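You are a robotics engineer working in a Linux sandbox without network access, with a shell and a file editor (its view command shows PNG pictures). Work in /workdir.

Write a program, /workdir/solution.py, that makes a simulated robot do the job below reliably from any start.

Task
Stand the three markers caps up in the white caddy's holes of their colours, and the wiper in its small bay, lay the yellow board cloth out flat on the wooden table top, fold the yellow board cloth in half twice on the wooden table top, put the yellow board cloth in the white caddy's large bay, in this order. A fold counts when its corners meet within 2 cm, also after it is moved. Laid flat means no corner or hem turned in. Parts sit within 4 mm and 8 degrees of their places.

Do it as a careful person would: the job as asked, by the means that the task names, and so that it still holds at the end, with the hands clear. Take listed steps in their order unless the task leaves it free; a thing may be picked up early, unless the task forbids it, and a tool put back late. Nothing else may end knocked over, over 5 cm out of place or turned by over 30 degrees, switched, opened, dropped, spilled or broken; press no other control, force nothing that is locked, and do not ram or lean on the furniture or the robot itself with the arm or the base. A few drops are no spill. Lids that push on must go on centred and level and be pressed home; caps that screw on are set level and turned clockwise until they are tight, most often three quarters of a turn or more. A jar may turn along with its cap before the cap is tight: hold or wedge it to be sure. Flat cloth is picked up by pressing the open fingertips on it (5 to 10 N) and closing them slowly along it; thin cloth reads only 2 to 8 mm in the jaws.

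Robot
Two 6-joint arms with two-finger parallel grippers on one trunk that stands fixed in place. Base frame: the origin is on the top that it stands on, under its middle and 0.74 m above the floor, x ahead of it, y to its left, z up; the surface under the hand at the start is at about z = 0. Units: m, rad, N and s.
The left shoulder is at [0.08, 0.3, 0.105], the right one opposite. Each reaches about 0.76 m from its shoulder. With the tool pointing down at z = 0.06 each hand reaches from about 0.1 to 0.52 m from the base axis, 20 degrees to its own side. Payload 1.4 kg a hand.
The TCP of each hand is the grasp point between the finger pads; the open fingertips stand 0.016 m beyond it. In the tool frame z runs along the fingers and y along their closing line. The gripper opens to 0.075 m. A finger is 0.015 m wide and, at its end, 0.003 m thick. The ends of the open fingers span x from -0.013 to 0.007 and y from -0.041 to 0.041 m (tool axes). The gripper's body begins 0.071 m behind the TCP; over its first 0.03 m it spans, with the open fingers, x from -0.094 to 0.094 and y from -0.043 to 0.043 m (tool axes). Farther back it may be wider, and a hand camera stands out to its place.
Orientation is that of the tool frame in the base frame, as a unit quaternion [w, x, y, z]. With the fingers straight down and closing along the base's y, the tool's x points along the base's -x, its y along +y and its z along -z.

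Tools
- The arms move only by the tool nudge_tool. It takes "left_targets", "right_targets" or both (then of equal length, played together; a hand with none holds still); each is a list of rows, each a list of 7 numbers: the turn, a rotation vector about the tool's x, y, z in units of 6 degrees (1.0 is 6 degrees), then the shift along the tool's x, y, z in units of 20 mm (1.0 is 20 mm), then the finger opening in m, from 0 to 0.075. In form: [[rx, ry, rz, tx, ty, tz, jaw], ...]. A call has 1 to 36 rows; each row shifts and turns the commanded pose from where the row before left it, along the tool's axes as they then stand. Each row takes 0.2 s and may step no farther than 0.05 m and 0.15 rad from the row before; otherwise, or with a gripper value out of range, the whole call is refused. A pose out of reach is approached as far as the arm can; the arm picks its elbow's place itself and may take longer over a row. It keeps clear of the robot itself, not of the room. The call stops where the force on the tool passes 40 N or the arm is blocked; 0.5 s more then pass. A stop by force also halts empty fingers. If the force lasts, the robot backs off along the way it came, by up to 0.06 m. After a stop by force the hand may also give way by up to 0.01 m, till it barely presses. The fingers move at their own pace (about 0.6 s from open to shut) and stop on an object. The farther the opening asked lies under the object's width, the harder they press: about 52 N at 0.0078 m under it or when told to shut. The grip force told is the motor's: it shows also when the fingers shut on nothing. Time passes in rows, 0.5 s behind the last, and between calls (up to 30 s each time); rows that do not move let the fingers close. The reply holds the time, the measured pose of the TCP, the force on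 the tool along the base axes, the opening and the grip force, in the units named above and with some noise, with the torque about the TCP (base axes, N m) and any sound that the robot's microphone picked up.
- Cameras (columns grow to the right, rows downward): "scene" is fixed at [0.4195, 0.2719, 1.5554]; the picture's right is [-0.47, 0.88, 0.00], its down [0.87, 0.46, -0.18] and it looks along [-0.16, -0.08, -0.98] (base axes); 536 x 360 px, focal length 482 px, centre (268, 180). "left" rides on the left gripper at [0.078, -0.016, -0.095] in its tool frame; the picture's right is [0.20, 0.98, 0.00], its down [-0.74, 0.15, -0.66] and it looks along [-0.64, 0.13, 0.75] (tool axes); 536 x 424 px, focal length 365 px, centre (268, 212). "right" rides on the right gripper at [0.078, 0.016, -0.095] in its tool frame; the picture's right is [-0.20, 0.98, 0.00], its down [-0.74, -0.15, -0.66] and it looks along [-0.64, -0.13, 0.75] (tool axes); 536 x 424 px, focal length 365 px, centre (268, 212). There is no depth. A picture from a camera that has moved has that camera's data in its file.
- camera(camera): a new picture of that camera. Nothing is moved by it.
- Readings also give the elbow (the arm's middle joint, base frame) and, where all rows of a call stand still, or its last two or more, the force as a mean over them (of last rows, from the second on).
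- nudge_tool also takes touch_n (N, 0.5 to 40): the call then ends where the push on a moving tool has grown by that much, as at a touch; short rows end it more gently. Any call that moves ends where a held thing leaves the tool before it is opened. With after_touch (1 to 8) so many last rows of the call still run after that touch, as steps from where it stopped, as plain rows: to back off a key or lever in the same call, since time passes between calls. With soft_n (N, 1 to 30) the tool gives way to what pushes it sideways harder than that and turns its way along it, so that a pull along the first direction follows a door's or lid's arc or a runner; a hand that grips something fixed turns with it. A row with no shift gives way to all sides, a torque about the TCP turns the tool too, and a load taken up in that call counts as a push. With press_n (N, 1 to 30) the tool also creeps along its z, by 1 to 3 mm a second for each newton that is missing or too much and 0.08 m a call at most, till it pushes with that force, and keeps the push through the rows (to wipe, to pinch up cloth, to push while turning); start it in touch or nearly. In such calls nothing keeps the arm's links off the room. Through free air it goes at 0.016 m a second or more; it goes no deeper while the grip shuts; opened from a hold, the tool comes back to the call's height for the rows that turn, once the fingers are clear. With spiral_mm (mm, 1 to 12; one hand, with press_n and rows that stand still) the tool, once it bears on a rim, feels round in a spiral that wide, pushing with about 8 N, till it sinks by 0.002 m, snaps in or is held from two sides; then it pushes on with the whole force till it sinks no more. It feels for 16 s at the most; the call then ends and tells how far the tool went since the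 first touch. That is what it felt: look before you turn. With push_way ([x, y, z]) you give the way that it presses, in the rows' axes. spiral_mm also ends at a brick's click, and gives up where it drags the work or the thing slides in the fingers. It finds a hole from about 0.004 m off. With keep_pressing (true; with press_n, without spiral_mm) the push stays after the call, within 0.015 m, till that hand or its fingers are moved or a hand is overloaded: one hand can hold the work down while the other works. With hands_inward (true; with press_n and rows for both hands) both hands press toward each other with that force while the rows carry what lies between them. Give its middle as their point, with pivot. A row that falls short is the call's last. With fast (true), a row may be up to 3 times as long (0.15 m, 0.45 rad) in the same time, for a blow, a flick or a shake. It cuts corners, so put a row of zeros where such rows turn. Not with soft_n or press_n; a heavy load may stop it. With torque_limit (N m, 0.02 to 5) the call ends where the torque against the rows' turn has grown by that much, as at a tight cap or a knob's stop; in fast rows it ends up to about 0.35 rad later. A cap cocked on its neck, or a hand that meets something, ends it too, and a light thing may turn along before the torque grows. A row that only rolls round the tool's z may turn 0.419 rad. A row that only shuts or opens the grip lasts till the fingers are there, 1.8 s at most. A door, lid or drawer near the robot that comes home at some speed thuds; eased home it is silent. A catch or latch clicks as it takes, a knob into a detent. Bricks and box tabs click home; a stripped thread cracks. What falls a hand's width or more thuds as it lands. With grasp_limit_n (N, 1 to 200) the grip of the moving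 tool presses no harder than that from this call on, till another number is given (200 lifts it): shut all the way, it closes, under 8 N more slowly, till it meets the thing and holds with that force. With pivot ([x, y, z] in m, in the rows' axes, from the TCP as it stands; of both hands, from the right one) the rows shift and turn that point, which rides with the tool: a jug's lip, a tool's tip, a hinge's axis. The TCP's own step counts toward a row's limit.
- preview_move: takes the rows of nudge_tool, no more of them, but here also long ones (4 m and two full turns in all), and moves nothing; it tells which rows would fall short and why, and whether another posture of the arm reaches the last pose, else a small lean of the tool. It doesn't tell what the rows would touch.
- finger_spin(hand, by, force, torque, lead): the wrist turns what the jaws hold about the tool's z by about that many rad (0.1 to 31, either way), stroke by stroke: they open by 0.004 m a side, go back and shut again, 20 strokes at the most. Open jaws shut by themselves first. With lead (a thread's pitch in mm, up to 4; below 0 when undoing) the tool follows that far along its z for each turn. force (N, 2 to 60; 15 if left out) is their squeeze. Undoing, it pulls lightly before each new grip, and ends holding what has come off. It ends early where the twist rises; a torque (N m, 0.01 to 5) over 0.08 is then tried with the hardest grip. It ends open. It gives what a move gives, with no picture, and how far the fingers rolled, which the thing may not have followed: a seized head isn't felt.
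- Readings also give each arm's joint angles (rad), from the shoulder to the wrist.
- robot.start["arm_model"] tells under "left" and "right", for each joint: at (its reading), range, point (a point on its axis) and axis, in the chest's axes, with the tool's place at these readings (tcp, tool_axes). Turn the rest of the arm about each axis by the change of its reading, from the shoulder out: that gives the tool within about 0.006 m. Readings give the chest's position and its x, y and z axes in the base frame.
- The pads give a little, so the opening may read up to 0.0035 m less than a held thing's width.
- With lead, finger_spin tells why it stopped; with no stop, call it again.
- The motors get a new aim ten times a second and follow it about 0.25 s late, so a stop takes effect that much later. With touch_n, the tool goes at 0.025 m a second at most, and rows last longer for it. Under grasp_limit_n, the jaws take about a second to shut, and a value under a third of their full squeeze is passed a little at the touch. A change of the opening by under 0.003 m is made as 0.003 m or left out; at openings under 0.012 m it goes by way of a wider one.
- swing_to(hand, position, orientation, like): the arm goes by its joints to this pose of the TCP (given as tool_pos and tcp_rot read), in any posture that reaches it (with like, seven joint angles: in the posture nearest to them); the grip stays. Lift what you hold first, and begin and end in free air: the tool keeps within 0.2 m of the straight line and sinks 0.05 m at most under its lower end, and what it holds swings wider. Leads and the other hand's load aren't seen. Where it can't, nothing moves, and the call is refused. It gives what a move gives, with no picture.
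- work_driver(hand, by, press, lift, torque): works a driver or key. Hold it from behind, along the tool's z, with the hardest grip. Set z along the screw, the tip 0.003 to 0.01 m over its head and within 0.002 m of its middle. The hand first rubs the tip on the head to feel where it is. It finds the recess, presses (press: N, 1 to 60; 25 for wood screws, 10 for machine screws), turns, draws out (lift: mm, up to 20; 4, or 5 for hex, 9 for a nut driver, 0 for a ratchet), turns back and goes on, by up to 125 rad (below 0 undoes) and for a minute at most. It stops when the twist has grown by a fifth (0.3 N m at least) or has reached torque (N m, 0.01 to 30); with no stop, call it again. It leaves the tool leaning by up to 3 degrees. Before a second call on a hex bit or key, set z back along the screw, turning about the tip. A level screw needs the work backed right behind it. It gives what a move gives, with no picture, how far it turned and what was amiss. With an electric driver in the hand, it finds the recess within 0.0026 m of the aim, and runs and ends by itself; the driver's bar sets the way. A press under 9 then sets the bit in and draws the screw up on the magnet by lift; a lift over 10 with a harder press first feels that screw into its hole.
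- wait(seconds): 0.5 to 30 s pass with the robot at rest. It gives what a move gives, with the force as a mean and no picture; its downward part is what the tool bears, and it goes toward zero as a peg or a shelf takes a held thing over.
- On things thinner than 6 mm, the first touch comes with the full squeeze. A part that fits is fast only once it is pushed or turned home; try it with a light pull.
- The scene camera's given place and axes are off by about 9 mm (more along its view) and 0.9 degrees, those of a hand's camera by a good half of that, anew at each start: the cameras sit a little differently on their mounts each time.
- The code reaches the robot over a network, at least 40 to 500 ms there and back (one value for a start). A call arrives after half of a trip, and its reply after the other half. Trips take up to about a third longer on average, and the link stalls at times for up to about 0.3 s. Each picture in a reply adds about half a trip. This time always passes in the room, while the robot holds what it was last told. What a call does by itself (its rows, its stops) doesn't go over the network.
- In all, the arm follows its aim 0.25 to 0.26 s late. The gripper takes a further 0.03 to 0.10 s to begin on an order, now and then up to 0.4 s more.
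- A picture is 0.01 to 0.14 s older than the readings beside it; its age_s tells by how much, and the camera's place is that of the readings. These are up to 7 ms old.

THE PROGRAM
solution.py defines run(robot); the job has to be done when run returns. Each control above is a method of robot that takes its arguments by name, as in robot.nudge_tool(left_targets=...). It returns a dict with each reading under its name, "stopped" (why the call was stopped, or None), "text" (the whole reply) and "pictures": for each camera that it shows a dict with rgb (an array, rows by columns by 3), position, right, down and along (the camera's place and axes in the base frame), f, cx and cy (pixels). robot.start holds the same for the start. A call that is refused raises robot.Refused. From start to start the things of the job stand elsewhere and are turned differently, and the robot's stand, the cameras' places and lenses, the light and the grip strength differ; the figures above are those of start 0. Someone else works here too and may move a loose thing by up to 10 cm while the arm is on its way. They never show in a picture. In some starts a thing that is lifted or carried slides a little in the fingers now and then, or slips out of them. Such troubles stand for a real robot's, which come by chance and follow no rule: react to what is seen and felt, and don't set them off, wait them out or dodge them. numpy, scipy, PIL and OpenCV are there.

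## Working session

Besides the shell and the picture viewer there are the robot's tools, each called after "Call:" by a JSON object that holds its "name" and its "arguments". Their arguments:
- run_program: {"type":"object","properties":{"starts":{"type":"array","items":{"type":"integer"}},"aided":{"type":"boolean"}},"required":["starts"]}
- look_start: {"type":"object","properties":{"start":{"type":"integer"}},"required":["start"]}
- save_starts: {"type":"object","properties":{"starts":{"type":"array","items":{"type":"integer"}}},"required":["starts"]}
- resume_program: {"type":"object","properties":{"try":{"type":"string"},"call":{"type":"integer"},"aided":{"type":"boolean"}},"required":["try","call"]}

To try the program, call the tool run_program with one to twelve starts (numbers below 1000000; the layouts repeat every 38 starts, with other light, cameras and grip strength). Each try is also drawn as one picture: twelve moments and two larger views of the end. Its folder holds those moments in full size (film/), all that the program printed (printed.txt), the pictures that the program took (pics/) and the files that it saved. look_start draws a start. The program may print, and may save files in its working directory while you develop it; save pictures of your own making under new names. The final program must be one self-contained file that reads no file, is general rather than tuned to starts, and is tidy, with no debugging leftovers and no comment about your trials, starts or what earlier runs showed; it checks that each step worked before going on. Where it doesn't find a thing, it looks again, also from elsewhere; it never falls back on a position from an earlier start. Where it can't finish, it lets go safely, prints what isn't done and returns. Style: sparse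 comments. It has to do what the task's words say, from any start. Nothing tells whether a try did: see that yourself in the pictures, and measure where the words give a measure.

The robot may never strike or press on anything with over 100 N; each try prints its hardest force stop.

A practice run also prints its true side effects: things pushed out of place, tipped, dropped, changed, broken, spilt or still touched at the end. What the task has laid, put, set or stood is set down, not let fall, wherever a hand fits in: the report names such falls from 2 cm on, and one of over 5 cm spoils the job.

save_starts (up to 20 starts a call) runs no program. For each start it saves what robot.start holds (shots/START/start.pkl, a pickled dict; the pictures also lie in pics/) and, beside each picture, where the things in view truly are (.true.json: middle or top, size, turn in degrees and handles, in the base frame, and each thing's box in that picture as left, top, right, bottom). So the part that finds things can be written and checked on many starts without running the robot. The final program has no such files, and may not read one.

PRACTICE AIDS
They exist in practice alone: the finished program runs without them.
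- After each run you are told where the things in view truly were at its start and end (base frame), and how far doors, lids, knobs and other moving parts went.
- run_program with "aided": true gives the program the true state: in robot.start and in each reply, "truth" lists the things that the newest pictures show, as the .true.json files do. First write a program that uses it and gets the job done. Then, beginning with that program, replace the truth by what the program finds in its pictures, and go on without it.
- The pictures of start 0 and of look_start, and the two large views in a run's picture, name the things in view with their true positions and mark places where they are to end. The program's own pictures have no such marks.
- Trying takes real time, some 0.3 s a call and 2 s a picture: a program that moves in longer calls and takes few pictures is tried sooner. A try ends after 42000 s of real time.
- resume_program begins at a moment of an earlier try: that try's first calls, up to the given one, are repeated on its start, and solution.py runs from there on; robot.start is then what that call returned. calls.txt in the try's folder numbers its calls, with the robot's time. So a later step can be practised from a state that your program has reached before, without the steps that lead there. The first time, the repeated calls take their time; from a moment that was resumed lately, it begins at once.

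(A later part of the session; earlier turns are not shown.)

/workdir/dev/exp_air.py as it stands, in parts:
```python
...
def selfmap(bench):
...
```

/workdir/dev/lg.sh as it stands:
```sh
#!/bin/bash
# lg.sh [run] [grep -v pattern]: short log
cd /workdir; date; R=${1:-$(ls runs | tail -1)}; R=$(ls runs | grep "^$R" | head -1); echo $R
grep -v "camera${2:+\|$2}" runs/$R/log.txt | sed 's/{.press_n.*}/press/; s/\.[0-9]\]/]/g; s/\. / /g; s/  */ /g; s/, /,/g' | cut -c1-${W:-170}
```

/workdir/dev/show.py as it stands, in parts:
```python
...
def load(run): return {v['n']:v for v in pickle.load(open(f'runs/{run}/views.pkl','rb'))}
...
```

```bash
cd /workdir && cat dev/src/j_cloth.py dev/src/k_main.py dev/exp_air.py dev/exp_all.py dev/dbg.py dev/dbgc.py
```

```text
AHEAD, LEFT = heading(0), heading(np.pi / 2)
HEM_INSET, HEM_LEAN = 0.045, rad(17)
PASSES = 24


def square_at(middle, depth=CLOTH_SIDE, width=CLOTH_SIDE):
    return [middle + AHEAD * x * depth / 2 + LEFT * y * width / 2 for x, y in ((-1, 1), (-1, -1), (1, -1), (1, 1))]


class Cloth:
    """Spreads, folds and stows the cloth."""

    def __init__(self, bench):
        self.bench, self.body, self.hands = bench, bench.body, Hands(bench)
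        self.left, self.right = bench.left, bench.right
        self.spot, self.table_edge, self.setbacks = None, None, 0

    def find_spot(self):
        """Picks the free place, before both arms and at the table's far edge, where the cloth is to lie."""
        views = self.hands.look_at({self.left: np.array([0.42, 0.2, 0]), self.right: np.array([0.3, -0.06, 0])})
        bare, ranges = top_view(views, ["wood", "yellow"], 0.0)
        blocked = cv2.morphologyEx(np.uint8((bare < 0.5) & (ranges < 2)), cv2.MORPH_OPEN, np.ones((5, 5), np.uint8)) > 0
        beyond = np.where(blocked & (TABLE.x > 0.35), TABLE.x, 0.5).min(1)
        self.table_edge = float(np.median(beyond[np.abs(TABLE.y[:, 0] - 0.15) < 0.1]))
        x = self.table_edge - 0.022 - CLOTH_SIDE / 2
        clutter = TABLE.y[blocked & (np.abs(TABLE.x - x) < CLOTH_SIDE / 2) & (TABLE.y < 0.02)]
        self.spot = np.array([x, max(0.1, clutter.max(initial=-1) + 0.012 + CLOTH_SIDE / 2), 0])

    def lay(self, span, turning, aside=0.0):
        """Lets the cloth hang from both hands and draws it over the table's edge onto its spot."""
        hands, left, right, (x, y, _) = self.hands, self.left, self.right, self.spot + aside * LEFT
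        start, line = (tips_of(left) + tips_of(right)) / 2, bearing(tips_of(left) - tips_of(right))
        yaws = {arm: yaw_of(arm) + (np.pi / 2 - line) * (arm in turning) for arm in (left, right)}
        out, near = self.table_edge + 0.055, x - CLOTH_SIDE / 2 + 0.012

        def abreast(*middles):
            return {arm: [(middle + sign * LEFT * span / 2, yaws[arm], toward(-sign * LEFT, HEM_LEAN)) for middle in middles]
                    for arm, sign in ((left, 1), (right, -1))}

        halfway = heading((line + np.pi / 2) / 2) * span / 2
        lifts = {arm: [(at_height(start + sign * halfway, 0.16), yaw_of(arm), toward(-sign * unit(halfway), HEM_LEAN))]
                 for arm, sign in ((left, 1), (right, -1))}
        hands.carry({arm: lifts[arm] + route for arm, route in abreast((0.42, y, 0.34), (out, y, 0.34)).items()}, 0.2)
        hands.carry(abreast((out, y, 0.17), (near + 0.03, y, 0.025), (near, y, 0.012)), 0.2)
        hands.let_go([left, right], 0.03, -0.012 * AHEAD)

    def trail(self):
        """Lets the cloth hang from the left hand and trails it across the table. Returns the corner that it ends in."""
        hands, arm, (x, y, _) = self.hands, self.left, self.spot - 0.04 * AHEAD
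        for yaw in rad([-30, -120, 40]):
            hands.carry({arm: [(at_height(tips_of(arm), 0.25), yaw_of(arm), UPRIGHT), ((x, y - 0.15, 0.48), yaw, UPRIGHT)]}, 0.22)
            hands.carry({arm: [((x, y + 0.28, 0.04), 0.3, UPRIGHT), ((x, y + 0.31, 0.03), 0.3, UPRIGHT)]}, 0.22)
            corner = hands.find_tip(self.right, -LEFT, np.array([x, y - 0.03, 0]))
            if corner.angle < rad(105):
                break
            self.body.park(self.right)
        return corner

    def unfurl(self, outline, way):
        """Hung from any point, the cloth ends in a corner; hung from both of them, in a corner next to that one."""
        hands, left, right, (x, y, _) = self.hands, self.left, self.right, self.spot
        self.body.park(right)
        index = int(np.argmax(outline.points @ way))
        first = outline.corner(index + 40 * (outline.share > 0.45) - len(outline.points))
        inward = first.inward if first.angle < rad(130) else unit(outline.points.mean(0) - first.tip)
        hands.scoop({left: Grasp(first.tip, inward, is_tip=outline.share <= 0.45)}, 0.042, 0.008)
        second = self.trail()
        hands.scoop({right: Grasp(second.tip, second.inward, is_tip=True)}, 0.026, 0.006)
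        reach = heading(rad(80)) * (distance(tips_of(left)[:2], tips_of(right)[:2]) + 0.005) / 2
        for middles in ([(x - 0.02, y + 0.12, 0.12), (x + 0.05, y + 0.08, 0.31), (x + 0.13, y + 0.06, 0.31)],
                        [(x + 0.13, y + 0.06, 0.26), (x - 0.11, y + 0.08, 0.03)]):
            hands.carry({left: [(middle + reach, 0.3, UPRIGHT) for middle in middles],
                         right: [(middle - reach, 0.0, toward(heading(1.2), rad(25))) for middle in middles]}, 0.2)
        hands.let_go([left])
        third = hands.find_tip(left, np.cross(unit(reach), UP), np.array([x + 0.1, y + 0.03, 0]))
        hem = max(third.edges, key=lambda edge: edge @ (tips_of(right) - third.tip))
        hands.scoop({left: Grasp(third.tip + 0.03 * hem, unit(third.inward - hem * (third.inward @ hem)))}, 0.028, 0.005)
        self.lay(min(distance(tips_of(left), tips_of(right)) + 0.01, CLOTH_SIDE - 0.04), [left], 0.01)

    def take_hem(self, quad, side):
        """Takes the near or the far hem with both hands, away from its corners so that they stay flat."""
        grasps = {}
        for arm, sign in ((self.left, 1), (self.right, -1)):
            sign *= 1 - side
            grasps[arm] = Grasp(quad.on_side(side, sign * HEM_INSET), quad.inward[side], yaw=bearing(sign * quad.along[side]), lean=HEM_LEAN)
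        self.hands.scoop(grasps, 0.028, 0.005)
        return grasps

    def spread(self, outline, quad, turn):
        """Lays the cloth anew from its better hem or, if it is bunched, from scratch."""
        flaws = {side: abs(quad.lengths[side] - CLOTH_SIDE) + quad.dents[side] + 0.005 * (side == 0) for side in (0, 2)}
        side = sorted(flaws, key=flaws.get)[self.setbacks // 2 % 2]
        if quad.share > 0.6 and flaws[side] < 0.07 and self.setbacks < 4:
            self.take_hem(quad, side)
            self.lay(distance(tips_of(self.left), tips_of(self.right)), [self.left, self.right])
        else:
            self.unfurl(outline, heading(rad([0, -50, 40][turn % 3])))

    def fold_over(self, holds, way, depth):
        """holds: for each hand its lean, the corner beside it, the one that this is to meet, and the ways along their hems."""
        hands, insets, targets = self.hands, {}, {}
        starts = {arm: (at_height(tips_of(arm), 0), yaw_of(arm)) for arm in holds}
        for arm, (_, corner, target, hem, _) in holds.items():
            insets[arm], targets[arm] = (starts[arm][0] - corner) @ hem, target

        def stops(arm, places):
            (start, yaw), (lean, *_, hem) = starts[arm], holds[arm]
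            end = targets[arm] + hem * insets[arm] - way * (depth - 0.008)
            return [(start + (end - start) * share + z * UP, yaw, toward(hem, lean)) for share, z in places]

        hands.carry({arm: stops(arm, [(0.05, 0.04), (0.25, 0.077), (0.5, 0.1), (0.7, 0.08)]) for arm in holds}, 0.13)
        for arm in holds:
            corner = Outline([hands.look(arm)]).tip(unit(way - holds[arm][-1]), targets[arm])
            if corner is not None and abs(corner.angle - np.pi / 2) < 0.5:
                targets[arm] = corner.tip
        hands.carry({arm: stops(arm, [(0.95, 0.033), (1.0, 0.011)]) for arm in holds}, 0.13)
        hands.let_go(list(holds))
        return list(targets.values())

    def fold_once(self, quad):
        """Lays the near half on the far half."""
        self.take_hem(quad, 0)
        corners, along = quad.corners, quad.along
        return self.fold_over({self.left: (HEM_LEAN, corners[0], corners[3], along[0], -along[2]),
                               self.right: (HEM_LEAN, corners[1], corners[2], -along[0], along[2])}, quad.ahead, 0.023)

    def fold_again(self, strip):
        """Lays the left half on the right half."""
        self.body.park(self.right)
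        way, jaw, gap = unit(strip.inward[3] - strip.inward[1]), 0.038 + 0.004 * self.setbacks, 0.005
        self.hands.scoop({self.left: Grasp(strip.on_side(3, 0.068), strip.inward[3])}, jaw, gap, z=0.004)
        if self.left.width < 0.0024:
            raise Setback("only one layer was caught")
        return self.fold_over({self.left: (0.0, strip.corners[3], strip.corners[2], strip.along[3], -strip.along[1])}, way, jaw - gap)

    def stow(self, packet):
        """Draws the folded cloth by its spine over the rim and into the bay."""
        hands, arm, caddy = self.hands, self.left, self.bench.caddy
        hands.scoop({arm: Grasp(packet.on_side(3, packet.lengths[3] / 2), packet.inward[3])}, 0.036, 0.011, rad(8), 0.01, 0.008)
        bay, way = apply(caddy, LARGE_BAY * [1, 1, 0]), unit(caddy[:3, 1] * np.sign(caddy[1, 1]))
        yaw = yaw_of(arm) + wrap(bearing(way) - bearing(-packet.inward[3]))
        first = (tips_of(arm) + 0.03 * UP - 0.02 * packet.inward[3], yaw_of(arm), UPRIGHT)
        hands.carry({arm: [first] + [(bay + way * s + z * UP, yaw, UPRIGHT) for s, z in ((-0.25, 0.04), (-0.13, 0.06), (-0.03, 0.06))]})
        hands.carry({arm: [(bay + way * s + z * UP, yaw, UPRIGHT) for s, z in ((0.04, 0.04), (0.063, 0.018))]}, 0.08)
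        hands.let_go([arm], 0.03)
        return bay

    def is_stowed(self, outline):
        inside = apply(inverse(self.bench.caddy), outline.points) - LARGE_BAY
        return outline.share > 0.18 and np.abs(inside[:, :2]).max() < BAY_HALF + 0.008

    def set_down(self):
        """Lowers whatever is still held onto the table and takes the hands off it."""
        high = [arm for arm in (self.left, self.right) if holds_cloth(arm) and tips_of(arm)[2] > 0.07]
        with suppress(Setback):
            if high:
                step = self.spot - at_height(np.mean([tips_of(arm) for arm in high], 0), 0)
                self.hands.carry({arm: [(tips_of(arm) + step, yaw_of(arm), UPRIGHT),
                                        (at_height(tips_of(arm) + step - 0.08 * AHEAD, 0.04), yaw_of(arm), UPRIGHT)] for arm in high})
        self.hands.let_go([self.left, self.right])

    def put_away(self, looks=(), folds=0):
        """Measures the cloth, takes the step that its shape calls for, and so on till it lies folded in the bay."""
        half, met, unfurled = CLOTH_SIDE / 2, [], 0
        if self.spot is None:
            self.find_spot()
        for _ in range(PASSES):
            try:
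                outline = self.hands.measure(looks, (0.002, 0.004, 0.008)[folds])
                quad = outline.quad(AHEAD)
                looks = square_at(self.spot - 0.03 * AHEAD, 0.23, 0.26)
                if folds == 2 and self.is_stowed(outline):
                    return
                if folds == 2 and quad.measures(half, half, 0.03, 0.025) and self.setbacks < 4:
                    looks = [self.stow(quad)]
                elif folds and quad.measures(half, CLOTH_SIDE, 0.025, 0.025) and self.setbacks < 4:
                    met, folds = self.fold_again(quad), 2
                    looks = [met[0] - 0.07 * AHEAD + 0.04 * LEFT]
                elif self.is_flat(quad) and self.is_handy(quad):
                    met, folds = self.fold_once(quad), 1
                    looks = [corner - 0.08 * AHEAD for corner in met]
                else:
                    folds, unfurled = 0, unfurled + 1
                    self.spread(outline, quad, unfurled - 1)
                self.setbacks = 0
            except Setback:
                self.setbacks += 1
                self.set_down()
        raise Failed("the cloth could not be folded and put away")

    def is_flat(self, quad):
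        return quad.measures(CLOTH_SIDE, CLOTH_SIDE, 0.02, 0.016) and quad.share > 0.92

    def is_handy(self, quad):
        return np.abs(quad.corners - square_at(self.spot)).max() < 0.055 and quad.corners[:, 0].max() < self.table_edge + 0.005


def run(robot):
    bench = Bench(robot)
    parts, cloth = Parts(bench), Cloth(bench)
    steps = {"standing the markers in their holes": lambda: [parts.stand_marker(colour) for colour in bench.hole_colours[::-1]],
             "putting the wiper in its bay": parts.stow_wiper,
             "spreading, folding and stowing the cloth": cloth.put_away}
    try:
        bench.survey()
        for name in list(steps):
            steps[name]()
            del steps[name]
    except (Failed, robot.Refused) as error:
        print(f"Stopped: {error}. Not done: {'; '.join(steps)}.")
        with suppress(Failed, robot.Refused):
            parts.put_back()
            cloth.set_down()
    with suppress(Failed, robot.Refused):
        bench.body.park(bench.left, bench.right)
def lowest(view, line):
    """The ray to the lowest point of the cloth that hangs about this upright line."""
    blobs = sorted(view.blobs("yellow", 0.0, -1, np.inf), key=lambda blob: cv2.contourArea(blob.pixels))
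    camera = view.camera
    rays = np.c_[(blobs[-1].pixels - camera.centre) / camera.f, np.ones(len(blobs[-1].pixels))] @ camera.pose[:3, :3].T
    level = unit(at_height(line - camera.position, 0))
    k = np.argmin(rays[:, 2] / (rays @ level))
    log('   lowest px', blobs[-1].pixels[k])
    return camera.position, unit(rays[k])
def crossing(rays):
    planes = [np.eye(3) - np.outer(way, way) for _, way in rays]
    point = np.linalg.solve(sum(planes), sum(p @ eye for p, (eye, _) in zip(planes, rays)))
    return point, max(np.linalg.norm(p @ (point - eye)) for p, (eye, _) in zip(planes, rays))
def selfmap(bench):
    arm, body = bench.left, bench.body
    def row(a, b):
        s = inverse(a) @ b; return [*map(float, rotvec(s[:3, :3]) / rad(6)), *map(float, s[:3, 3] / 0.02), 0.04]
    import re; out = []
    for b, yaw, lean, z in list(product([0], [0, 35, -35, 70, -70, 100, -100], [-20, 0, 20], [0.02, 0.07, 0.12])) + list(product([-70, 60], [0, 70, -70], [0, 20], [0.02, 0.1])):
        P = lambda r, z: pointing(arm.base + r * heading(rad(b)) + z * UP, rad(b + yaw), rad(lean))
        way = [arm.read_pose, P(0.3, 0.1), P(0.3, z)] + [P(r, z) for r in np.arange(0.26, 0.07, -0.02)]
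        try: t = body.robot.preview_move(left_targets=[row(p, q) for p, q in zip(way, way[1:])])['text']
        except Exception as e: t = 'EXC ' + str(e)
        out.append((b, yaw, lean, z, t))
    pickle.dump(out, open('selfmap.pkl', 'wb'))
@guarded
def run(robot):
    cloth, _ = resume(robot, '050_start15', 163); bench, H, body, L, R = cloth.bench, cloth.hands, cloth.body, cloth.left, cloth.right
    hang = cloth.spot + [0.01, 0, 0.56]
    H.carry({L: [(at_height(tips_of(L), 0.25), yaw_of(L), UPRIGHT), (hang, bearing(hang - L.base), UPRIGHT)]}, 0.22)
    out, rays = bearing(hang - R.base), []
    for side in (-0.3, 0.3):
        body.travel({R: pointing(at_height(hang, 0.2) - 0.12 * heading(out + 2 * side), out + side, rad(60))})
        v = bench.look(R); T(bench); rays.append(lowest(v, hang))
    tip, miss = crossing(rays); log('  tip', mm(tip), miss)
    axes = pointing(UP, bearing(tip - R.base), rad(80))[:3, :3]
    grasp = frame(tip - axes @ [0.008, 0, 0.002], axes)
    body.travel({R: shifted(grasp, -0.07 * axes[:, 2])}); v = bench.look(R); T(bench); rays.append(lowest(v, tip)); log('  tip', crossing(rays))
    body.go(R, grasp, speed=0.08); bench.look(R); T(bench)
    R.jaw = JAW_OPEN; body.play({R: [R.read_pose] * 6}, 1 - np.arange(1, 7) / 6); bench.look(R); T(bench)
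    x, y, _ = cloth.spot; reach = heading(rad(80)) * (distance(tips_of(L), tips_of(R)) - 0.0) / 2
    def pair(middles): H.carry({L: [(m + reach, 0.0, UPRIGHT) for m in middles], R: [(m - reach, rad(80), toward(heading(1.2), rad(25))) for m in middles]}, 0.2)
    pair([(x + 0.1, y + 0.07, 0.34), (cloth.table_edge + 0.07, y + 0.06, 0.32)])
    pair([(cloth.table_edge + 0.07, y + 0.06, 0.16), (x - 0.11, y + 0.08, 0.03)])
    H.let_go([L]); S(bench)
    third = H.find_tip(L, np.cross(unit(reach), UP), np.array([x + 0.08, y + 0.04, 0]))
    hem = max(third.edges, key=lambda edge: edge @ (tips_of(R) - third.tip))
    H.scoop({L: Grasp(third.tip + 0.03 * hem, unit(third.inward - hem * (third.inward @ hem)))}, 0.028, 0.005)
    cloth.lay(min(distance(tips_of(L), tips_of(R)) + 0.01, CLOTH_SIDE - 0.04), [L], 0.01)
    globals()['PASSES'] = 5
    try: cloth.put_away(square_at(cloth.spot - 0.03 * AHEAD, 0.23, 0.26))
    except Failed as e: log(e)
    body.park(L, R); S(bench)
    selfmap(bench)
PASSES = 8
run = guarded(run)


import pickle, traceback, time
np.set_printoptions(linewidth=200, suppress=True, precision=4)
LOG = open('log.txt', 'w'); COUNT = dict(call=0, pic=0)
def log(*a): print(*a, file=LOG, flush=True)
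_call = Body.call
def call(self, tool, **k):
    r = _call(self, tool, **k); COUNT['call'] += 1
    if tool == 'camera':
        COUNT['pic'] += 1; self.truth = r.get('truth'); log(COUNT['call'], 'camera', k['camera'])
    else:
        arms = [a for a in (self.left, self.right) if a.side + '_targets' in k]
        log(COUNT['call'], 't%.1f' % r['clock'], *[f"{a.side[0]}{len(k[a.side+'_targets'])} {(a.position*1000).round(1)} w{a.width*1000:.1f} g{r[a.side+'_grasp_force']:.0f} f{r[a.side+'_wrist_force'][2]:.0f} roll{np.degrees(a.pose[2,1]):.1f}" for a in arms], {n: v for n, v in k.items() if 'targets' not in n} or '', (r['stopped'] or '')[:70], '|'.join(l for l in r['text'].splitlines() if 'sound' in l or 'short' in l))
    return r
Body.call = call
_look = Bench.look
VIEWS = []
def look(self, arm=None):
    v = _look(self, arm); v.n = COUNT['call']; v.fits = []
    VIEWS.append(dict(n=v.n, picture=v.picture, side=arm and arm.side, reply={k: x for k, x in self.body.reply.items() if k != 'pictures'}, camera=v.camera.pose, mount=arm and arm.mount, offsets=arm and arm.offsets, truth=self.body.truth, fits=v.fits, cast=self.casts['scene' if arm is None else arm.side]))
    return v
Bench.look = look
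QUIET = []
def quiet(f):
    def g(view, *a, **k):
        QUIET.append(1); r = f(view, *a, **k); QUIET.pop()
        if not QUIET: note(view, r)
        return r
    return g
def note(v, f):
    v.fits.append((f.model.__name__, f.camera.pose, f.pose, f.share))
    log('   fit', v.n, f.model.__name__, '%.2f' % f.share, f.count, (f.pose[:3, 3] * 1000).round(1), np.degrees(rotvec(f.pose[:3, :3])).round(1))
fit_caddy, held_marker = quiet(fit_caddy), quiet(held_marker)
_fit = Fit.__init__
def fit_init(self, sights, model, guess, spread, stages, pivot=None):
    _fit(self, sights, model, guess, spread, stages, pivot)
    v, c = sights[0]; self.model, self.camera = model, c
    if model is not ring_edges and hasattr(v, 'fits') and not QUIET:
        note(v, self)
Fit.__init__ = fit_init
_solve = Calibration.solve
def cal_solve(self):
    m = _solve(self); log('   cal', m.round(1), [np.degrees(a.offsets[:6]).round(1).tolist() for a in self.arms], (self.caddy[:3, 3] * 1000).round(1), len(self.tips)); return m
Calibration.solve = cal_solve
_miss = Body.miss
def miss(self, arm, goal):
    m = _miss(self, arm, goal); log('   miss %.1f dz %.1f' % (m * 1000, (arm.position[2] - goal[2, 3]) * 1000)); return m
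Body.miss = miss
def save_state(bench, name='state.pkl'):
    robot, views = bench.body.robot, bench.views
    bench.body.robot = None; bench.views = []
    pickle.dump(dict(call=COUNT['call'], casts=bench.casts, caddy=bench.caddy, colours=bench.hole_colours, posts=bench.body.posts, arms={a.side: vars(a) for a in (bench.left, bench.right)}), open(name, 'wb'))
    bench.body.robot, bench.views = robot, views
def guarded(f):
    def run(robot):
        try: f(robot)
        except Exception: print(traceback.format_exc()[-900:]); log(traceback.format_exc())
        pickle.dump(VIEWS, open('views.pkl', 'wb'))
    return run
def restore(robot, run, name='state.pkl'):
    S = pickle.load(open(f'/workdir/runs/{run}/{name}', 'rb')); now = robot.start
    first = pickle.load(open(f'/workdir/runs/{run}/start.pkl', 'rb')); pickle.dump(first, open('start.pkl', 'wb'))
    class Old: start = first
    bench = Bench(Old); bench.body.robot = robot
    for a in (bench.left, bench.right): vars(a).update(S['arms'][a.side]); a.offsets = np.r_[a.offsets, 0, 0, 0][:9]
    bench.casts, bench.caddy, bench.hole_colours, bench.body.posts = S['casts'], S['caddy'], S['colours'], S['posts']
    bench.body.call('wait', seconds=0.5); COUNT['call'] = S['call']; COUNT['call'] += 1
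    return bench
def restore3(robot):
    bench = restore(robot, '011_start3'); c = pickle.load(open('/workdir/dev/cal3.pkl', 'rb'))
    for a, (o, m) in zip((bench.left, bench.right), c): a.offsets, a.mount = np.r_[o, 0, 0, 0], m
    bench.caddy = c[2]; bench.body.posts = [at_height(p, 0.139) for p in apply(c[2], HOLES)]
    bench.casts['right'] = pickle.load(open('/workdir/runs/013_start3/views.pkl', 'rb'))[0]['cast']
    return bench
def T(bench, tag=''):
    t = [t for t in bench.body.truth or [] if 'cloth' in t['name']]
    log('  TRUTH', tag, t and [(np.array(t[0]['own_corners']) * 1000).astype(int).tolist(), t[0]['lies_open'], t[0]['top_z']])

def S(bench, tag=''):
    v = bench.look(); T(bench, tag); return v
def desc(c):
    return None if c is None else ((c.tip * 1000).astype(int)[:2], 'in', int(np.degrees(bearing(c.inward))), 'angle', int(np.degrees(c.angle)))
def again(robot, run, name='state.pkl'):
    return restore(robot, run, name)
def variant():
    import fcntl
    with open('/workdir/dev/queue.txt', 'r+') as f:
        fcntl.flock(f, fcntl.LOCK_EX); lines = f.read().splitlines(); f.seek(0); f.truncate(); f.write('\n'.join(lines[1:]))
    log('VARIANT', lines[0], time.strftime('%H:%M:%S')); return eval('dict(%s)' % lines[0])
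def mm(x): return (np.array(x) * 1000).round().astype(int).tolist()
def spy(cls, name, before=None, after=None):
    f = getattr(cls, name)
    def g(self, *a, **k):
        if before: before(self, *a, **k)
        try: r = f(self, *a, **k)
        except Failed as e:
            if not hasattr(e, 'told'): e.told = 1; log('  !!', name, e)
            raise
        if after: after(self, r, *a, **k)
        return r
    setattr(cls, name, g)
def stage(name):
    def before(self, *a, **k):
        log('==', name, 'call', COUNT['call'], time.strftime('%H:%M:%S'))
        save_state(self.bench, 'state%d.pkl' % COUNT['call'])
        pickle.dump((name, getattr(self, 'spot', 0), getattr(self, 'table_edge', 0), [(type(x).__name__, vars(x)) if hasattr(x, '__dict__') else (None, x) for x in a if name != 'lay']), open('stage%d.pkl' % COUNT['call'], 'wb'))
    return before
for _n in ('unfurl', 'trail', 'take_hem', 'lay', 'fold_once', 'fold_again', 'stow', 'set_down'): spy(Cloth, _n, stage(_n))
spy(Cloth, 'find_spot', None, lambda s, r: log('  spot', mm(s.spot), s.table_edge))
spy(Cloth, 'fold_over', None, lambda s, r, *a: log('  met', mm(r)))
def told_quad(s, q, *a): log('  quad %.2f' % q.share, mm(q.corners[:, :2]), mm(q.lengths), 'dents', mm(q.dents), np.degrees(q.skews).astype(int))
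spy(Outline, 'quad', None, told_quad)
spy(Hands, 'measure', None, lambda s, o, *a: (T(s.bench, 'measured'), log('  share %.2f' % o.share)))
spy(Hands, 'find_tip', None, lambda s, c, *a: (T(s.bench, 'tip'), log('  tip', desc(c))))
spy(Grasp, 'in_sight', None, lambda s, p, *a: log('  sight', mm(s.point), p is not None and mm(p - s.point)))
spy(Hands, 'scoop', None, lambda s, r, grasps, *a, **k: ([s.bench.look(arm) for arm in grasps], T(s.bench, 'closed')) if PEEK else None)
spy(Hands, 'carry', None, lambda s, r, routes, *a: S(s.bench, 'high') if PEEK and max(tips_of(arm)[2] for arm in routes) > 0.25 else None); spy(Cloth, 'fold_again')
PEEK = True
for _n in ('pick_marker', 'insert_marker', 'pick_wiper', 'seat_wiper', 'put_back'): spy(Parts, _n, stage(_n))
for _n in ('marker_stands', 'wiper_sits'): spy(Parts, _n, None, lambda s, r, *a: log('  check', r))
spy(Bench, 'survey'); spy(Bench, 'search'); spy(Cloth, 'put_away', stage('put_away'))
_init = Bench.__init__
def bench_init(self, robot):
    _init(self, robot)
    if robot.start['clock'] < 0.01: pickle.dump(robot.start, open('start.pkl', 'wb'))
Bench.__init__ = bench_init
def resume(robot, run, call):
    bench = restore(robot, run, 'state%d.pkl' % call); name, spot, edge, a = pickle.load(open(f'/workdir/runs/{run}/stage{call}.pkl', 'rb'))
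    cloth = Cloth(bench); cloth.spot, cloth.table_edge = spot, edge
    def thaw(kind, x):
        if kind is None: return x
        o = object.__new__(globals()[kind]); vars(o).update(x); return o
    return cloth, [thaw(*x) for x in a]
```

```bash
cd /workdir && for r in runs/050_start* runs/051_start15; do echo $r $(tail -1 $r/calls.txt | cut -c1-60) $(grep -c camera $r/calls.txt) $(grep '^==' $r/log.txt | sed -n '1p;$p' | awk '{print $2,$5}' | xargs); done; python3 -c "
import json,glob
f=sorted(glob.glob('shots/0/pics/*scene*.true.json')+glob.glob('shots/0/*scene*.true.json'))[0]
for t in json.load(open(f)) if isinstance(json.load(open(f)),list) else json.load(open(f))['things']:
    if 'cloth' in t['name']: print(t)
"
```

```text
runs/050_start10 274 409.3 s nudge_tool 88 pick_marker 19:44:43 set_down 19:57:36
runs/050_start11 185 323.8 s camera 69 pick_marker 19:44:47 lay 19:59:52
runs/050_start12 59 71.9 s nudge_tool 36 put_back 19:45:02 set_down 19:45:03
runs/050_start13 267 487.1 s camera 97 pick_marker 19:45:06 lay 20:07:11
runs/050_start14 127 186.9 s nudge_tool 49 pick_marker 19:45:10 set_down 19:48:08
runs/050_start15 192 305.2 s camera 68 pick_marker 19:44:51 lay 19:56:16
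runs/050_start16 285 521.6 s camera 105 pick_marker 19:45:16 lay 20:08:34
runs/050_start17 431 707.8 s camera 158 pick_marker 19:44:58 lay 20:21:32
runs/050_start18 164 350.0 s camera 60 pick_marker 19:44:56 lay 20:00:15
runs/050_start19 483 950.4 s camera 181 pick_marker 19:45:10 lay 20:36:37
runs/050_start20 217 331.8 s nudge_tool 69 pick_marker 19:44:54 set_down 19:54:50
runs/050_start9 97 130.4 s nudge_tool 41 pick_marker 19:45:09 set_down 19:46:40
runs/051_start15 394 499.1 s preview_move 119 lay 22:28:05 lay 22:38:37
{'name': 'yellow board cloth', 'centre': [0.189, 0.436, 0.018], 'corners': [[0.305, 0.396, 0.011], [0.214, 0.521, 0.015], [0.083, 0.466, 0.002], [0.118, 0.358, 0.002]], 'top_z': 0.054, 'own_corners': [[0.189, 0.353, 0.001], [0.083, 0.466, 0.002], [0.147, 0.486, 0.019], [0.291, 0.414, 0.001]], 'lies_open': 0.29, 'box': [314, 198, 370, 262]}
```

```bash
cd /workdir && W=170 dev/lg.sh 051_start15 | sed -n '1,150p'
```

```text
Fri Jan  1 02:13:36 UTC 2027
051_start15
1 t263.3 {'seconds': 0.5} 
165 t268.1 l20 [325 133.4 563] w1.5 g54 f3 roll0.4 
 TRUTH high [[[306,80,273],[336,89,200],[312,195,367],[341,87,544]],0.14,0.569]
167 t270.9 r11 [227.9 75.1 196] w75.0 g0 f-1 roll-0.2 
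 TRUTH [[[295,95,271],[327,126,195],[300,205,368],[353,93,542]],0.14,0.567]
 lowest px [244 178]
169 t273.0 r6 [342.3 3.9 198] w75.0 g0 f-2 roll0.0 
 TRUTH [[[297,101,270],[329,135,195],[302,205,368],[352,91,542]],0.13,0.567]
 lowest px [358 158]
 tip [331,127,193] 0.0012218036408756846
171 t274.7 r5 [293.6 66.6 218] w75.0 g0 f2 roll-0.2 
 TRUTH [[[295,100,270],[327,133,195],[299,203,367],[352,92,542]],0.14,0.567]
 lowest px [271 109]
 tip (array([0.3285,0.1248,0.1962]),np.float64(0.006541471774330657))
173 t276.6 r6 [328.6 124.8 201 ] w75.0 g0 f-1 roll-0.0 
 TRUTH [[[299,95,270],[335,134,196],[301,214,372],[352,91,542]],0.13,0.567]
175 t283.7 r6 [330 126.2 202] w2.1 g11 f0 roll-0.1 
 TRUTH [[[305,87,270],[341,146,198],[271,209,371],[360,98,541]],0.12,0.567]
177 t287.8 l14 [592.4 351.1 331 ] w1.5 g54 f4 roll4.1 r14 [525.2 -2.6 331] w2.1 g10 f2 roll-29.8 
 TRUTH high [[[566,167,100],[540,12,318],[523,213,193],[620,383,290]],0.26,0.348]
179 t291.5 l15 [259 375.2 47] w1.5 g54 f1 roll-0.2 r15 [197.8 19.4 40] w2.1 g10 f-1 roll-5.2 
180 t292.5 l1 [258.3 376 47] w39.6 g0 f0 roll-0.2 
181 t293.8 l3 [257.5 374.8 94] w39.6 g0 f-2 roll-0.1 
 TRUTH [[[441,177,1],[199,26,20],[288,241,1],[274,416,1]],0.74,0.053]
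183 t296.1 l8 [387.6 165.2 125] w74.4 g0 f-1 roll0.4 
 TRUTH tip [[[441,177,1],[199,26,20],[288,241,1],[274,416,1]],0.74,0.053]
 tip (array([439,178]),'in',170,'angle',92)
185 t299.0 l11 [413.8 166.7 46] w27.9 g0 f1 roll3.9 
 sight [416,160,0] [1,-2,0]
187 t300.6 l4 [415.1 166.7 16 ] w27.9 g0 f4 roll4.4 
188 t301.6 l2 [415.3 166.7 15] w27.9 g0 f6 roll4.3 press 
189 t308.3 l6 [414.7 165.5 15] w3.0 g8 f8 roll3.0 press 
190 t309.5 l3 [406.9 173.4 28] w2.7 g5 f-1 roll4.4 
 TRUTH closed [[[421,184,21],[198,26,20],[288,241,1],[303,403,1]],0.68,0.052]
== lay call 191 22:28:05
192 t313.9 l17 [542.4 268.3 359] w1.8 g54 f-3 roll-39.5 r17 [535.3 -6.4 350] w2.1 g11 f-3 roll-34.6 
 TRUTH high [[[548,285,327],[550,9,341],[573,-39,126],[567,239,62]],0.14,0.369]
194 t316.3 l16 [500.1 263.4 158] w1.8 g54 f2 roll-6.6 r16 [514.5 -3.4 155] w2.1 g11 f0 roll-12.8 right hand out of reach,approached as far as the arm can: row 7 (row 7: t
195 t318.9 l10 [193.6 262.4 31] w1.8 g54 f1 roll-0.8 r10 [217.6 17.3 42] w1.8 g10 f5 roll-2.4 
196 t320.3 l4 [182.7 267 28] w30.3 g0 f1 roll-1.6 r4 [183.6 2.3 28] w30.3 g0 f-1 roll2.0 
197 t321.4 l3 [169.4 267.6 77] w30.3 g0 f-1 roll-2.1 r3 [170.4 3.5 78] w30.3 g0 f-1 roll2.4 
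== put_away call 197 22:29:05
198 t327.3 l26 [255 243.3 125 ] w75.0 g0 f-0 roll0.0 r26 [172 -27.6 128 ] w75.0 g0 f1 roll-0.0 
201 t330.8 l13 [397 245.8 126] w75.0 g0 f2 roll0.3 r13 [377.2 -38.6 125] w75.0 g0 f-1 roll-0.1 
204 t335.5 l16 [220.6 170.1 126] w75.0 g0 f1 roll-0.4 
206 t337.7 l7 [262.4 304.4 125 ] w75.0 g0 f-0 roll0.2 
 TRUTH measured [[[175,283,14],[222,3,3],[428,-20,1],[456,272,12]],0.87,0.023]
 share 0.88
 quad 0.88 [[174,277],[187,4],[425,-19],[461,273]] [273,239,295,287] dents [9,4,4,11] [3 8 1 6]
== take_hem call 207 22:29:30
208 t341.0 l10 [450.7 229.3 48] w27.9 g0 f2 roll-3.3 r10 [426.5 23 48] w28.2 g0 f-1 roll3.5 
 sight [456,229,0] [1,0,0]
 sight [431,26,0] [3,0,0]
211 t342.8 l4 [448.4 231.9 17 ] w27.9 g0 f3 roll-4.1 r4 [425.6 25.2 17] w28.2 g0 f3 roll3.9 
212 t343.8 l2 [448.5 232.5 16] w27.9 g0 f5 roll-4.0 r2 [426 24.9 18 ] w28.2 g0 f5 roll3.6 press 
213 t351.1 l6 [449.5 231.2 15] w2.1 g54 f8 roll-2.8 r6 [426.4 29.2 17] w0.0 g42 f8 roll2.7 press 
 !! scoop the fingers closed on nothing
== set_down call 213 22:30:26
214 t352.5 l1 [449.8 231.6 18] w39.9 g0 f0 roll-2.8 r1 [422.9 31.2 18] w39.9 g0 f9 roll3.7 
215 t353.7 l3 [446.6 233 43] w39.9 g0 f-2 roll-5.1 r3 [418.7 27.3 37 ] w39.9 g0 f-2 roll5.8 
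216 t356.2 l9 [256.5 244.6 126] w75.0 g0 f1 roll0.0 r9 [175.6 -29.1 120] w75.0 g0 f-0 roll-0.8 
219 t359.6 l13 [392.4 247.5 126] w75.0 g0 f-2 roll0.3 r13 [375.2 -35 131] w75.0 g0 f-1 roll-0.1 
222 t361.5 l4 [307.6 307.7 124] w75.0 g0 f-0 roll-0.0 
224 t364.7 l11 [259.3 349.6 125] w75.0 g0 f2 roll-0.0 
 TRUTH measured [[[213,316,11],[236,38,2],[437,-11,1],[476,265,2]],0.88,0.024]
 share 0.85
 quad 0.85 [[215,313],[209,38],[434,-11],[473,269]] [275,230,282,261] dents [21,7,6,10] [ 8 10 4 1]
== take_hem call 225 22:30:59
226 t368.4 l10 [456.3 228.2 49] w28.2 g0 f1 roll-3.7 r10 [429.5 31.6 42] w28.2 g0 f1 roll4.4 
 sight [467,224,0] [-5,1,0]
 sight [440,34,0] [0,0,0]
229 t370.2 l4 [456.5 226.6 16] w28.2 g0 f5 roll-3.7 r4 [433.7 34.1 18] w28.2 g0 f2 roll3.7 
230 t371.1 l2 [456.5 226.8 16 ] w28.2 g0 f6 roll-3.7 r2 [433.1 34.7 18] w28.2 g0 f4 roll3.5 press 
231 t378.1 l6 [457.3 225.8 15] w2.1 g17 f8 roll-3.1 r6 [434.1 39.2 17] w2.4 g17 f8 roll2.9 press 
232 t379.3 l3 [444.7 227.6 28] w2.1 g15 f0 roll-4.9 r3 [422.3 40.1 24] w2.4 g17 f-1 roll4.2 
 TRUTH closed [[[210,311,10],[244,62,2],[407,28,36],[470,246,7]],0.85,0.036]
== lay call 234 22:32:12
235 t382.9 l13 [543.4 213.8 353] w1.8 g15 f-4 roll38.5 r13 [541 23 343] w2.4 g17 f4 roll-38.9 
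 TRUTH high [[[562,227,48],[559,19,69],[522,13,333],[574,220,335]],0.13,0.35]
237 t387.0 l16 [197.5 214.2 30] w1.8 g15 f1 roll0.8 r16 [203.5 26.7 24] w2.4 g17 f0 roll-0.7 
238 t388.4 l4 [185.7 215.8 29] w30.3 g0 f-0 roll0.8 r4 [192.8 26.7 24] w29.7 g0 f-0 roll-0.3 
239 t389.5 l3 [171.8 217.1 78] w30.3 g0 f-2 roll0.3 r3 [177.9 25.3 71] w29.7 g0 f-1 roll-0.0 
240 t391.4 l6 [254.3 243.6 124] w75.0 g0 f-1 roll0.3 r6 [171.3 -28.4 129] w75.0 g0 f-2 roll-0.0 
243 t394.8 l13 [395.3 248.2 127 ] w75.0 g0 f-1 roll0.3 r13 [378.3 -36.6 126] w75.0 g0 f-2 roll-0.1 
246 t396.8 l4 [447.9 175.5 125] w75.0 g0 f-2 roll0.0 
248 t399.4 r8 [ 263.2 -281.2 138] w75.0 g0 f2 roll-0.1 
249 t403.0 l15 [215.8 165.6 127] w75.0 g0 f1 roll-0.6 
 TRUTH measured [[[478,254,1],[462,-38,1],[195,7,1],[185,262,12]],0.96,0.022]
 share 0.97
 quad 0.97 [[187,259],[196,-14],[459,-36],[477,252]] [273,264,289,290] dents [10,9,9,10] [3 6 1 2]
== take_hem call 250 22:33:30
251 t407.3 l15 [468.2 208.7 47] w28.2 g0 f1 roll-3.6 r15 [454.2 2.4 51] w28.5 g0 f2 roll3.4 
 sight [474,207,0] [6,0,0]
 sight [462,9,0] [5,0,0]
254 t408.9 l4 [472.2 208.5 16] w28.2 g0 f4 roll-3.8 r4 [457.5 6.4 18] w28.5 g0 f5 roll4.1 
255 t409.9 l2 [472.3 208.6 16] w28.2 g0 f6 roll-3.7 r2 [457.4 6.6 18] w28.5 g0 f6 roll4.0 press 
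256 t412.3 l6 [474.7 204.9 18] w4.8 g0 f1 roll-2.4 r6 [458.6 10.6 19] w3.9 g0 f-0 roll3.0 press stopped in row 5 (left hand): the held thing left the tool; the comman 
257 t415.3 l2 [475.1 205.7 16] w0.0 g42 f8 roll-1.9 r2 [458.1 11.2 18] w1.8 g54 f8 roll1.9 press 
 !! scoop the fingers closed on nothing
== set_down call 257 22:34:22
258 t416.7 l1 [474.3 206.1 17] w39.9 g0 f0 roll-2.1 r1 [460.8 12.8 18] w39.9 g0 f4 roll1.4 
259 t417.9 l3 [473.2 206.1 47] w39.9 g0 f-0 roll-3.2 r3 [456.7 11.7 49] w39.9 g0 f-2 roll3.0 
260 t420.5 l10 [258.9 243.5 127 ] w75.0 g0 f2 roll0.4 r10 [175.1 -28.7 119] w74.7 g0 f-0 roll0.1 
263 t423.9 l13 [392.6 248 124] w75.0 g0 f-2 roll0.2 r13 [373.5 -35.1 133] w74.7 g0 f-3 roll0.1 
266 t426.0 l4 [456.4 170 124] w75.0 g0 f-3 roll0.1 
 TRUTH measured [[[489,249,1],[470,-30,8],[201,-1,1],[199,264,8]],0.94,0.019]
 share 0.94
 quad 0.94 [[204,262],[211,-15],[470,-30],[486,248]] [276,260,278,283] dents [15,11,6,7] [4 4 0 0]
== take_hem call 267 22:34:49
268 t430.2 l14 [475 203.1 44] w28.2 g0 f0 roll-4.7 r14 [467.9 14.7 47] w28.5 g0 f-2 roll3.5 
 sight [484,203,0] [2,0,0]
 sight [473,15,0] [1,0,0]
271 t431.9 l4 [478.5 205.3 18] w28.2 g0 f0 roll-3.5 r4 [464.5 11 24] w28.2 g0 f5 roll3.7 
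272 t432.9 l2 [478.3 205.3 16] w28.2 g0 f4 roll-3.4 r2 [465.2 10.8 18 ] w28.5 g0 f4 roll3.6 press 
273 t435.0 l6 [479.7 204.5 20 ] w4.8 g10 f6 roll-2.8 r6 [464.6 14.7 19] w4.2 g0 f-1 roll4.0 press stopped in row 5 (right hand): the held thing left the tool; the comma 
274 t438.0 l2 [477.7 204.7 20] w1.8 g54 f8 roll-2.9 r2 [465.2 17.1 17] w1.8 g54 f6 roll2.6 press 
275 t439.2 l3 [468.9 206.2 33] w1.8 g54 f-1 roll-3.6 r3 [452.7 16.9 27] w1.8 g54 f1 roll4.4 
 TRUTH closed [[[471,244,1],[458,-19,28],[195,-14,1],[216,269,7]],0.88,0.028]
== lay call 277 22:35:53
278 t443.0 l13 [539.7 215 360] w1.8 g54 f-2 roll38.3 r13 [539.5 22.6 351] w1.5 g54 f5 roll-40.5 
 TRUTH high [[[553,247,297],[529,-1,336],[552,-1,63],[520,238,59]],0.18,0.355]
280 t447.0 l16 [197.2 215.2 30] w1.8 g54 f2 roll-1.1 r16 [204.2 28.2 23] w1.5 g54 f-0 roll-1.0 
281 t448.4 l4 [184 216.2 30] w29.4 g0 f0 roll-1.1 r4 [190.2 28.9 24] w30.0 g0 f0 roll-0.9 
282 t449.6 l3 [169.8 217.8 76] w29.4 g0 f-3 roll-1.7 r3 [176.2 26.8 72] w30.0 g0 f-1 roll-0.6 
283 t451.5 l6 [255.5 241.8 127] w75.0 g0 f1 roll0.4 r6 [171.8 -26.5 127] w75.0 g0 f-0 roll-0.1 
286 t454.9 l13 [394.3 249 127] w75.0 g0 f-2 roll0.5 r13 [377.9 -38.4 125] w75.0 g0 f-1 roll-0.4 
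289 t459.5 l17 [205.4 153.8 126 ] w75.0 g0 f2 roll-0.6 
 TRUTH measured [[[215,260,12],[191,40,1],[473,-4,8],[456,288,1]],0.91,0.021]
 share 0.91
 quad 0.91 [[198,256],[190,18],[475,-2],[454,289]] [238,285,291,259] dents [19,23,7,7] [9 2 8 3]
== take_hem call 290 22:37:05
291 t463.1 l12 [452.9 241.5 47] w28.2 g0 f1 roll-3.5 r12 [465.6 36.2 51] w27.9 g0 f1 roll3.3 
 sight [458,244,0] [4,0,0]
 sight [472,43,0] [6,0,0]
294 t464.8 l4 [452.4 245.6 16] w27.9 g0 f4 roll-3.9 r4 [467.7 35.8 19] w27.9 g0 f5 roll4.5 
295 t465.8 l2 [452.5 246.1 16] w27.9 g0 f5 roll-3.8 r2 [466.7 36.2 18] w27.9 g0 f3 roll4.4 press 
296 t477.6 l6 [454.4 244.8 15] w2.4 g16 f8 roll-2.9 r6 [471.4 47.7 17] w2.1 g22 f8 roll1.6 press 
297 t478.7 l3 [441.4 244.4 26 ] w2.1 g16 f-1 roll-5.0 r3 [460.1 46 19] w2.1 g22 f1 roll3.3 
 TRUTH closed [[[198,284,10],[219,36,1],[453,27,25],[460,269,18]],0.86,0.025]
== lay call 299 22:38:37
300 t481.3 l13 [416.2 226.7 314] w2.1 g15 f-1 roll25.1 r13 [424.3 30.7 295] w2.1 g22 f-0 roll-22.2 right hand out of reach,approached as far as the arm can: row 8 (row 8:
301 t483.1 l6 [540.6 217.9 351] w2.1 g15 f4 roll38.4 r6 [538.6 16.8 343] w2.1 g21 f3 roll-38.2 
 TRUTH high [[[544,258,76],[633,-2,82],[521,10,335],[558,241,354]],0.16,0.354]
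303 t487.1 l16 [204.7 217.2 28] w2.1 g15 f2 roll1.0 r16 [207.5 21.8 26 ] w2.1 g22 f2 roll-0.8 
304 t488.5 l4 [192.3 219.1 27] w29.7 g0 f0 roll1.0 r4 [191.9 20.9 23] w30.0 g0 f-0 roll-0.1 
305 t489.7 l3 [179.2 220.1 75] w29.7 g0 f-2 roll0.9 r3 [180 21 72.] w30.0 g0 f-2 roll0.0 
 !! put_away the cloth could not be folded and put away
the cloth could not be folded and put away
```

```bash
cd /workdir && python3 -c "
import pickle,re
S=pickle.load(open('runs/051_start15/selfmap.pkl','rb'))
print(len(S))
for k in (0,1,10,30): print(S[k][:4], S[k][4][:700]); print()
"
```

```text
87
(0, 0, -20, 0.02) left hand would fall short: row 1, 11, 12 (row 1: joint 4 at its end (1 is at the shoulder); short by 0.028 m and 0.122 rad; no clear posture reaches the last pose from here; it does with the tool turned by [0.0, 0.524, 0.0] rad about the base axes)

(0, 0, -20, 0.07) left hand would fall short: row 1, 12 (row 1: joint 4 at its end (1 is at the shoulder); short by 0.028 m and 0.122 rad; no clear posture reaches the last pose from here; it does with the tool turned by [0.175, 0.192, -0.07] rad about the base axes)

(0, 35, -20, 0.07) left hand would fall short: row 1 (row 1: joint 4 at its end (1 is at the shoulder); short by 0.01 m and 0.035 rad; no clear posture reaches the last pose from here; it does with the tool turned by [-0.244, 0.052, 0.07] rad about the base axes)

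(0, 70, 0, 0.02) left hand would fall short: row 10, 11, 12 (row 10: the arm would meet the robot's body; short by 0.007 m and 0.0 rad; no clear posture reaches the last pose from here)
```

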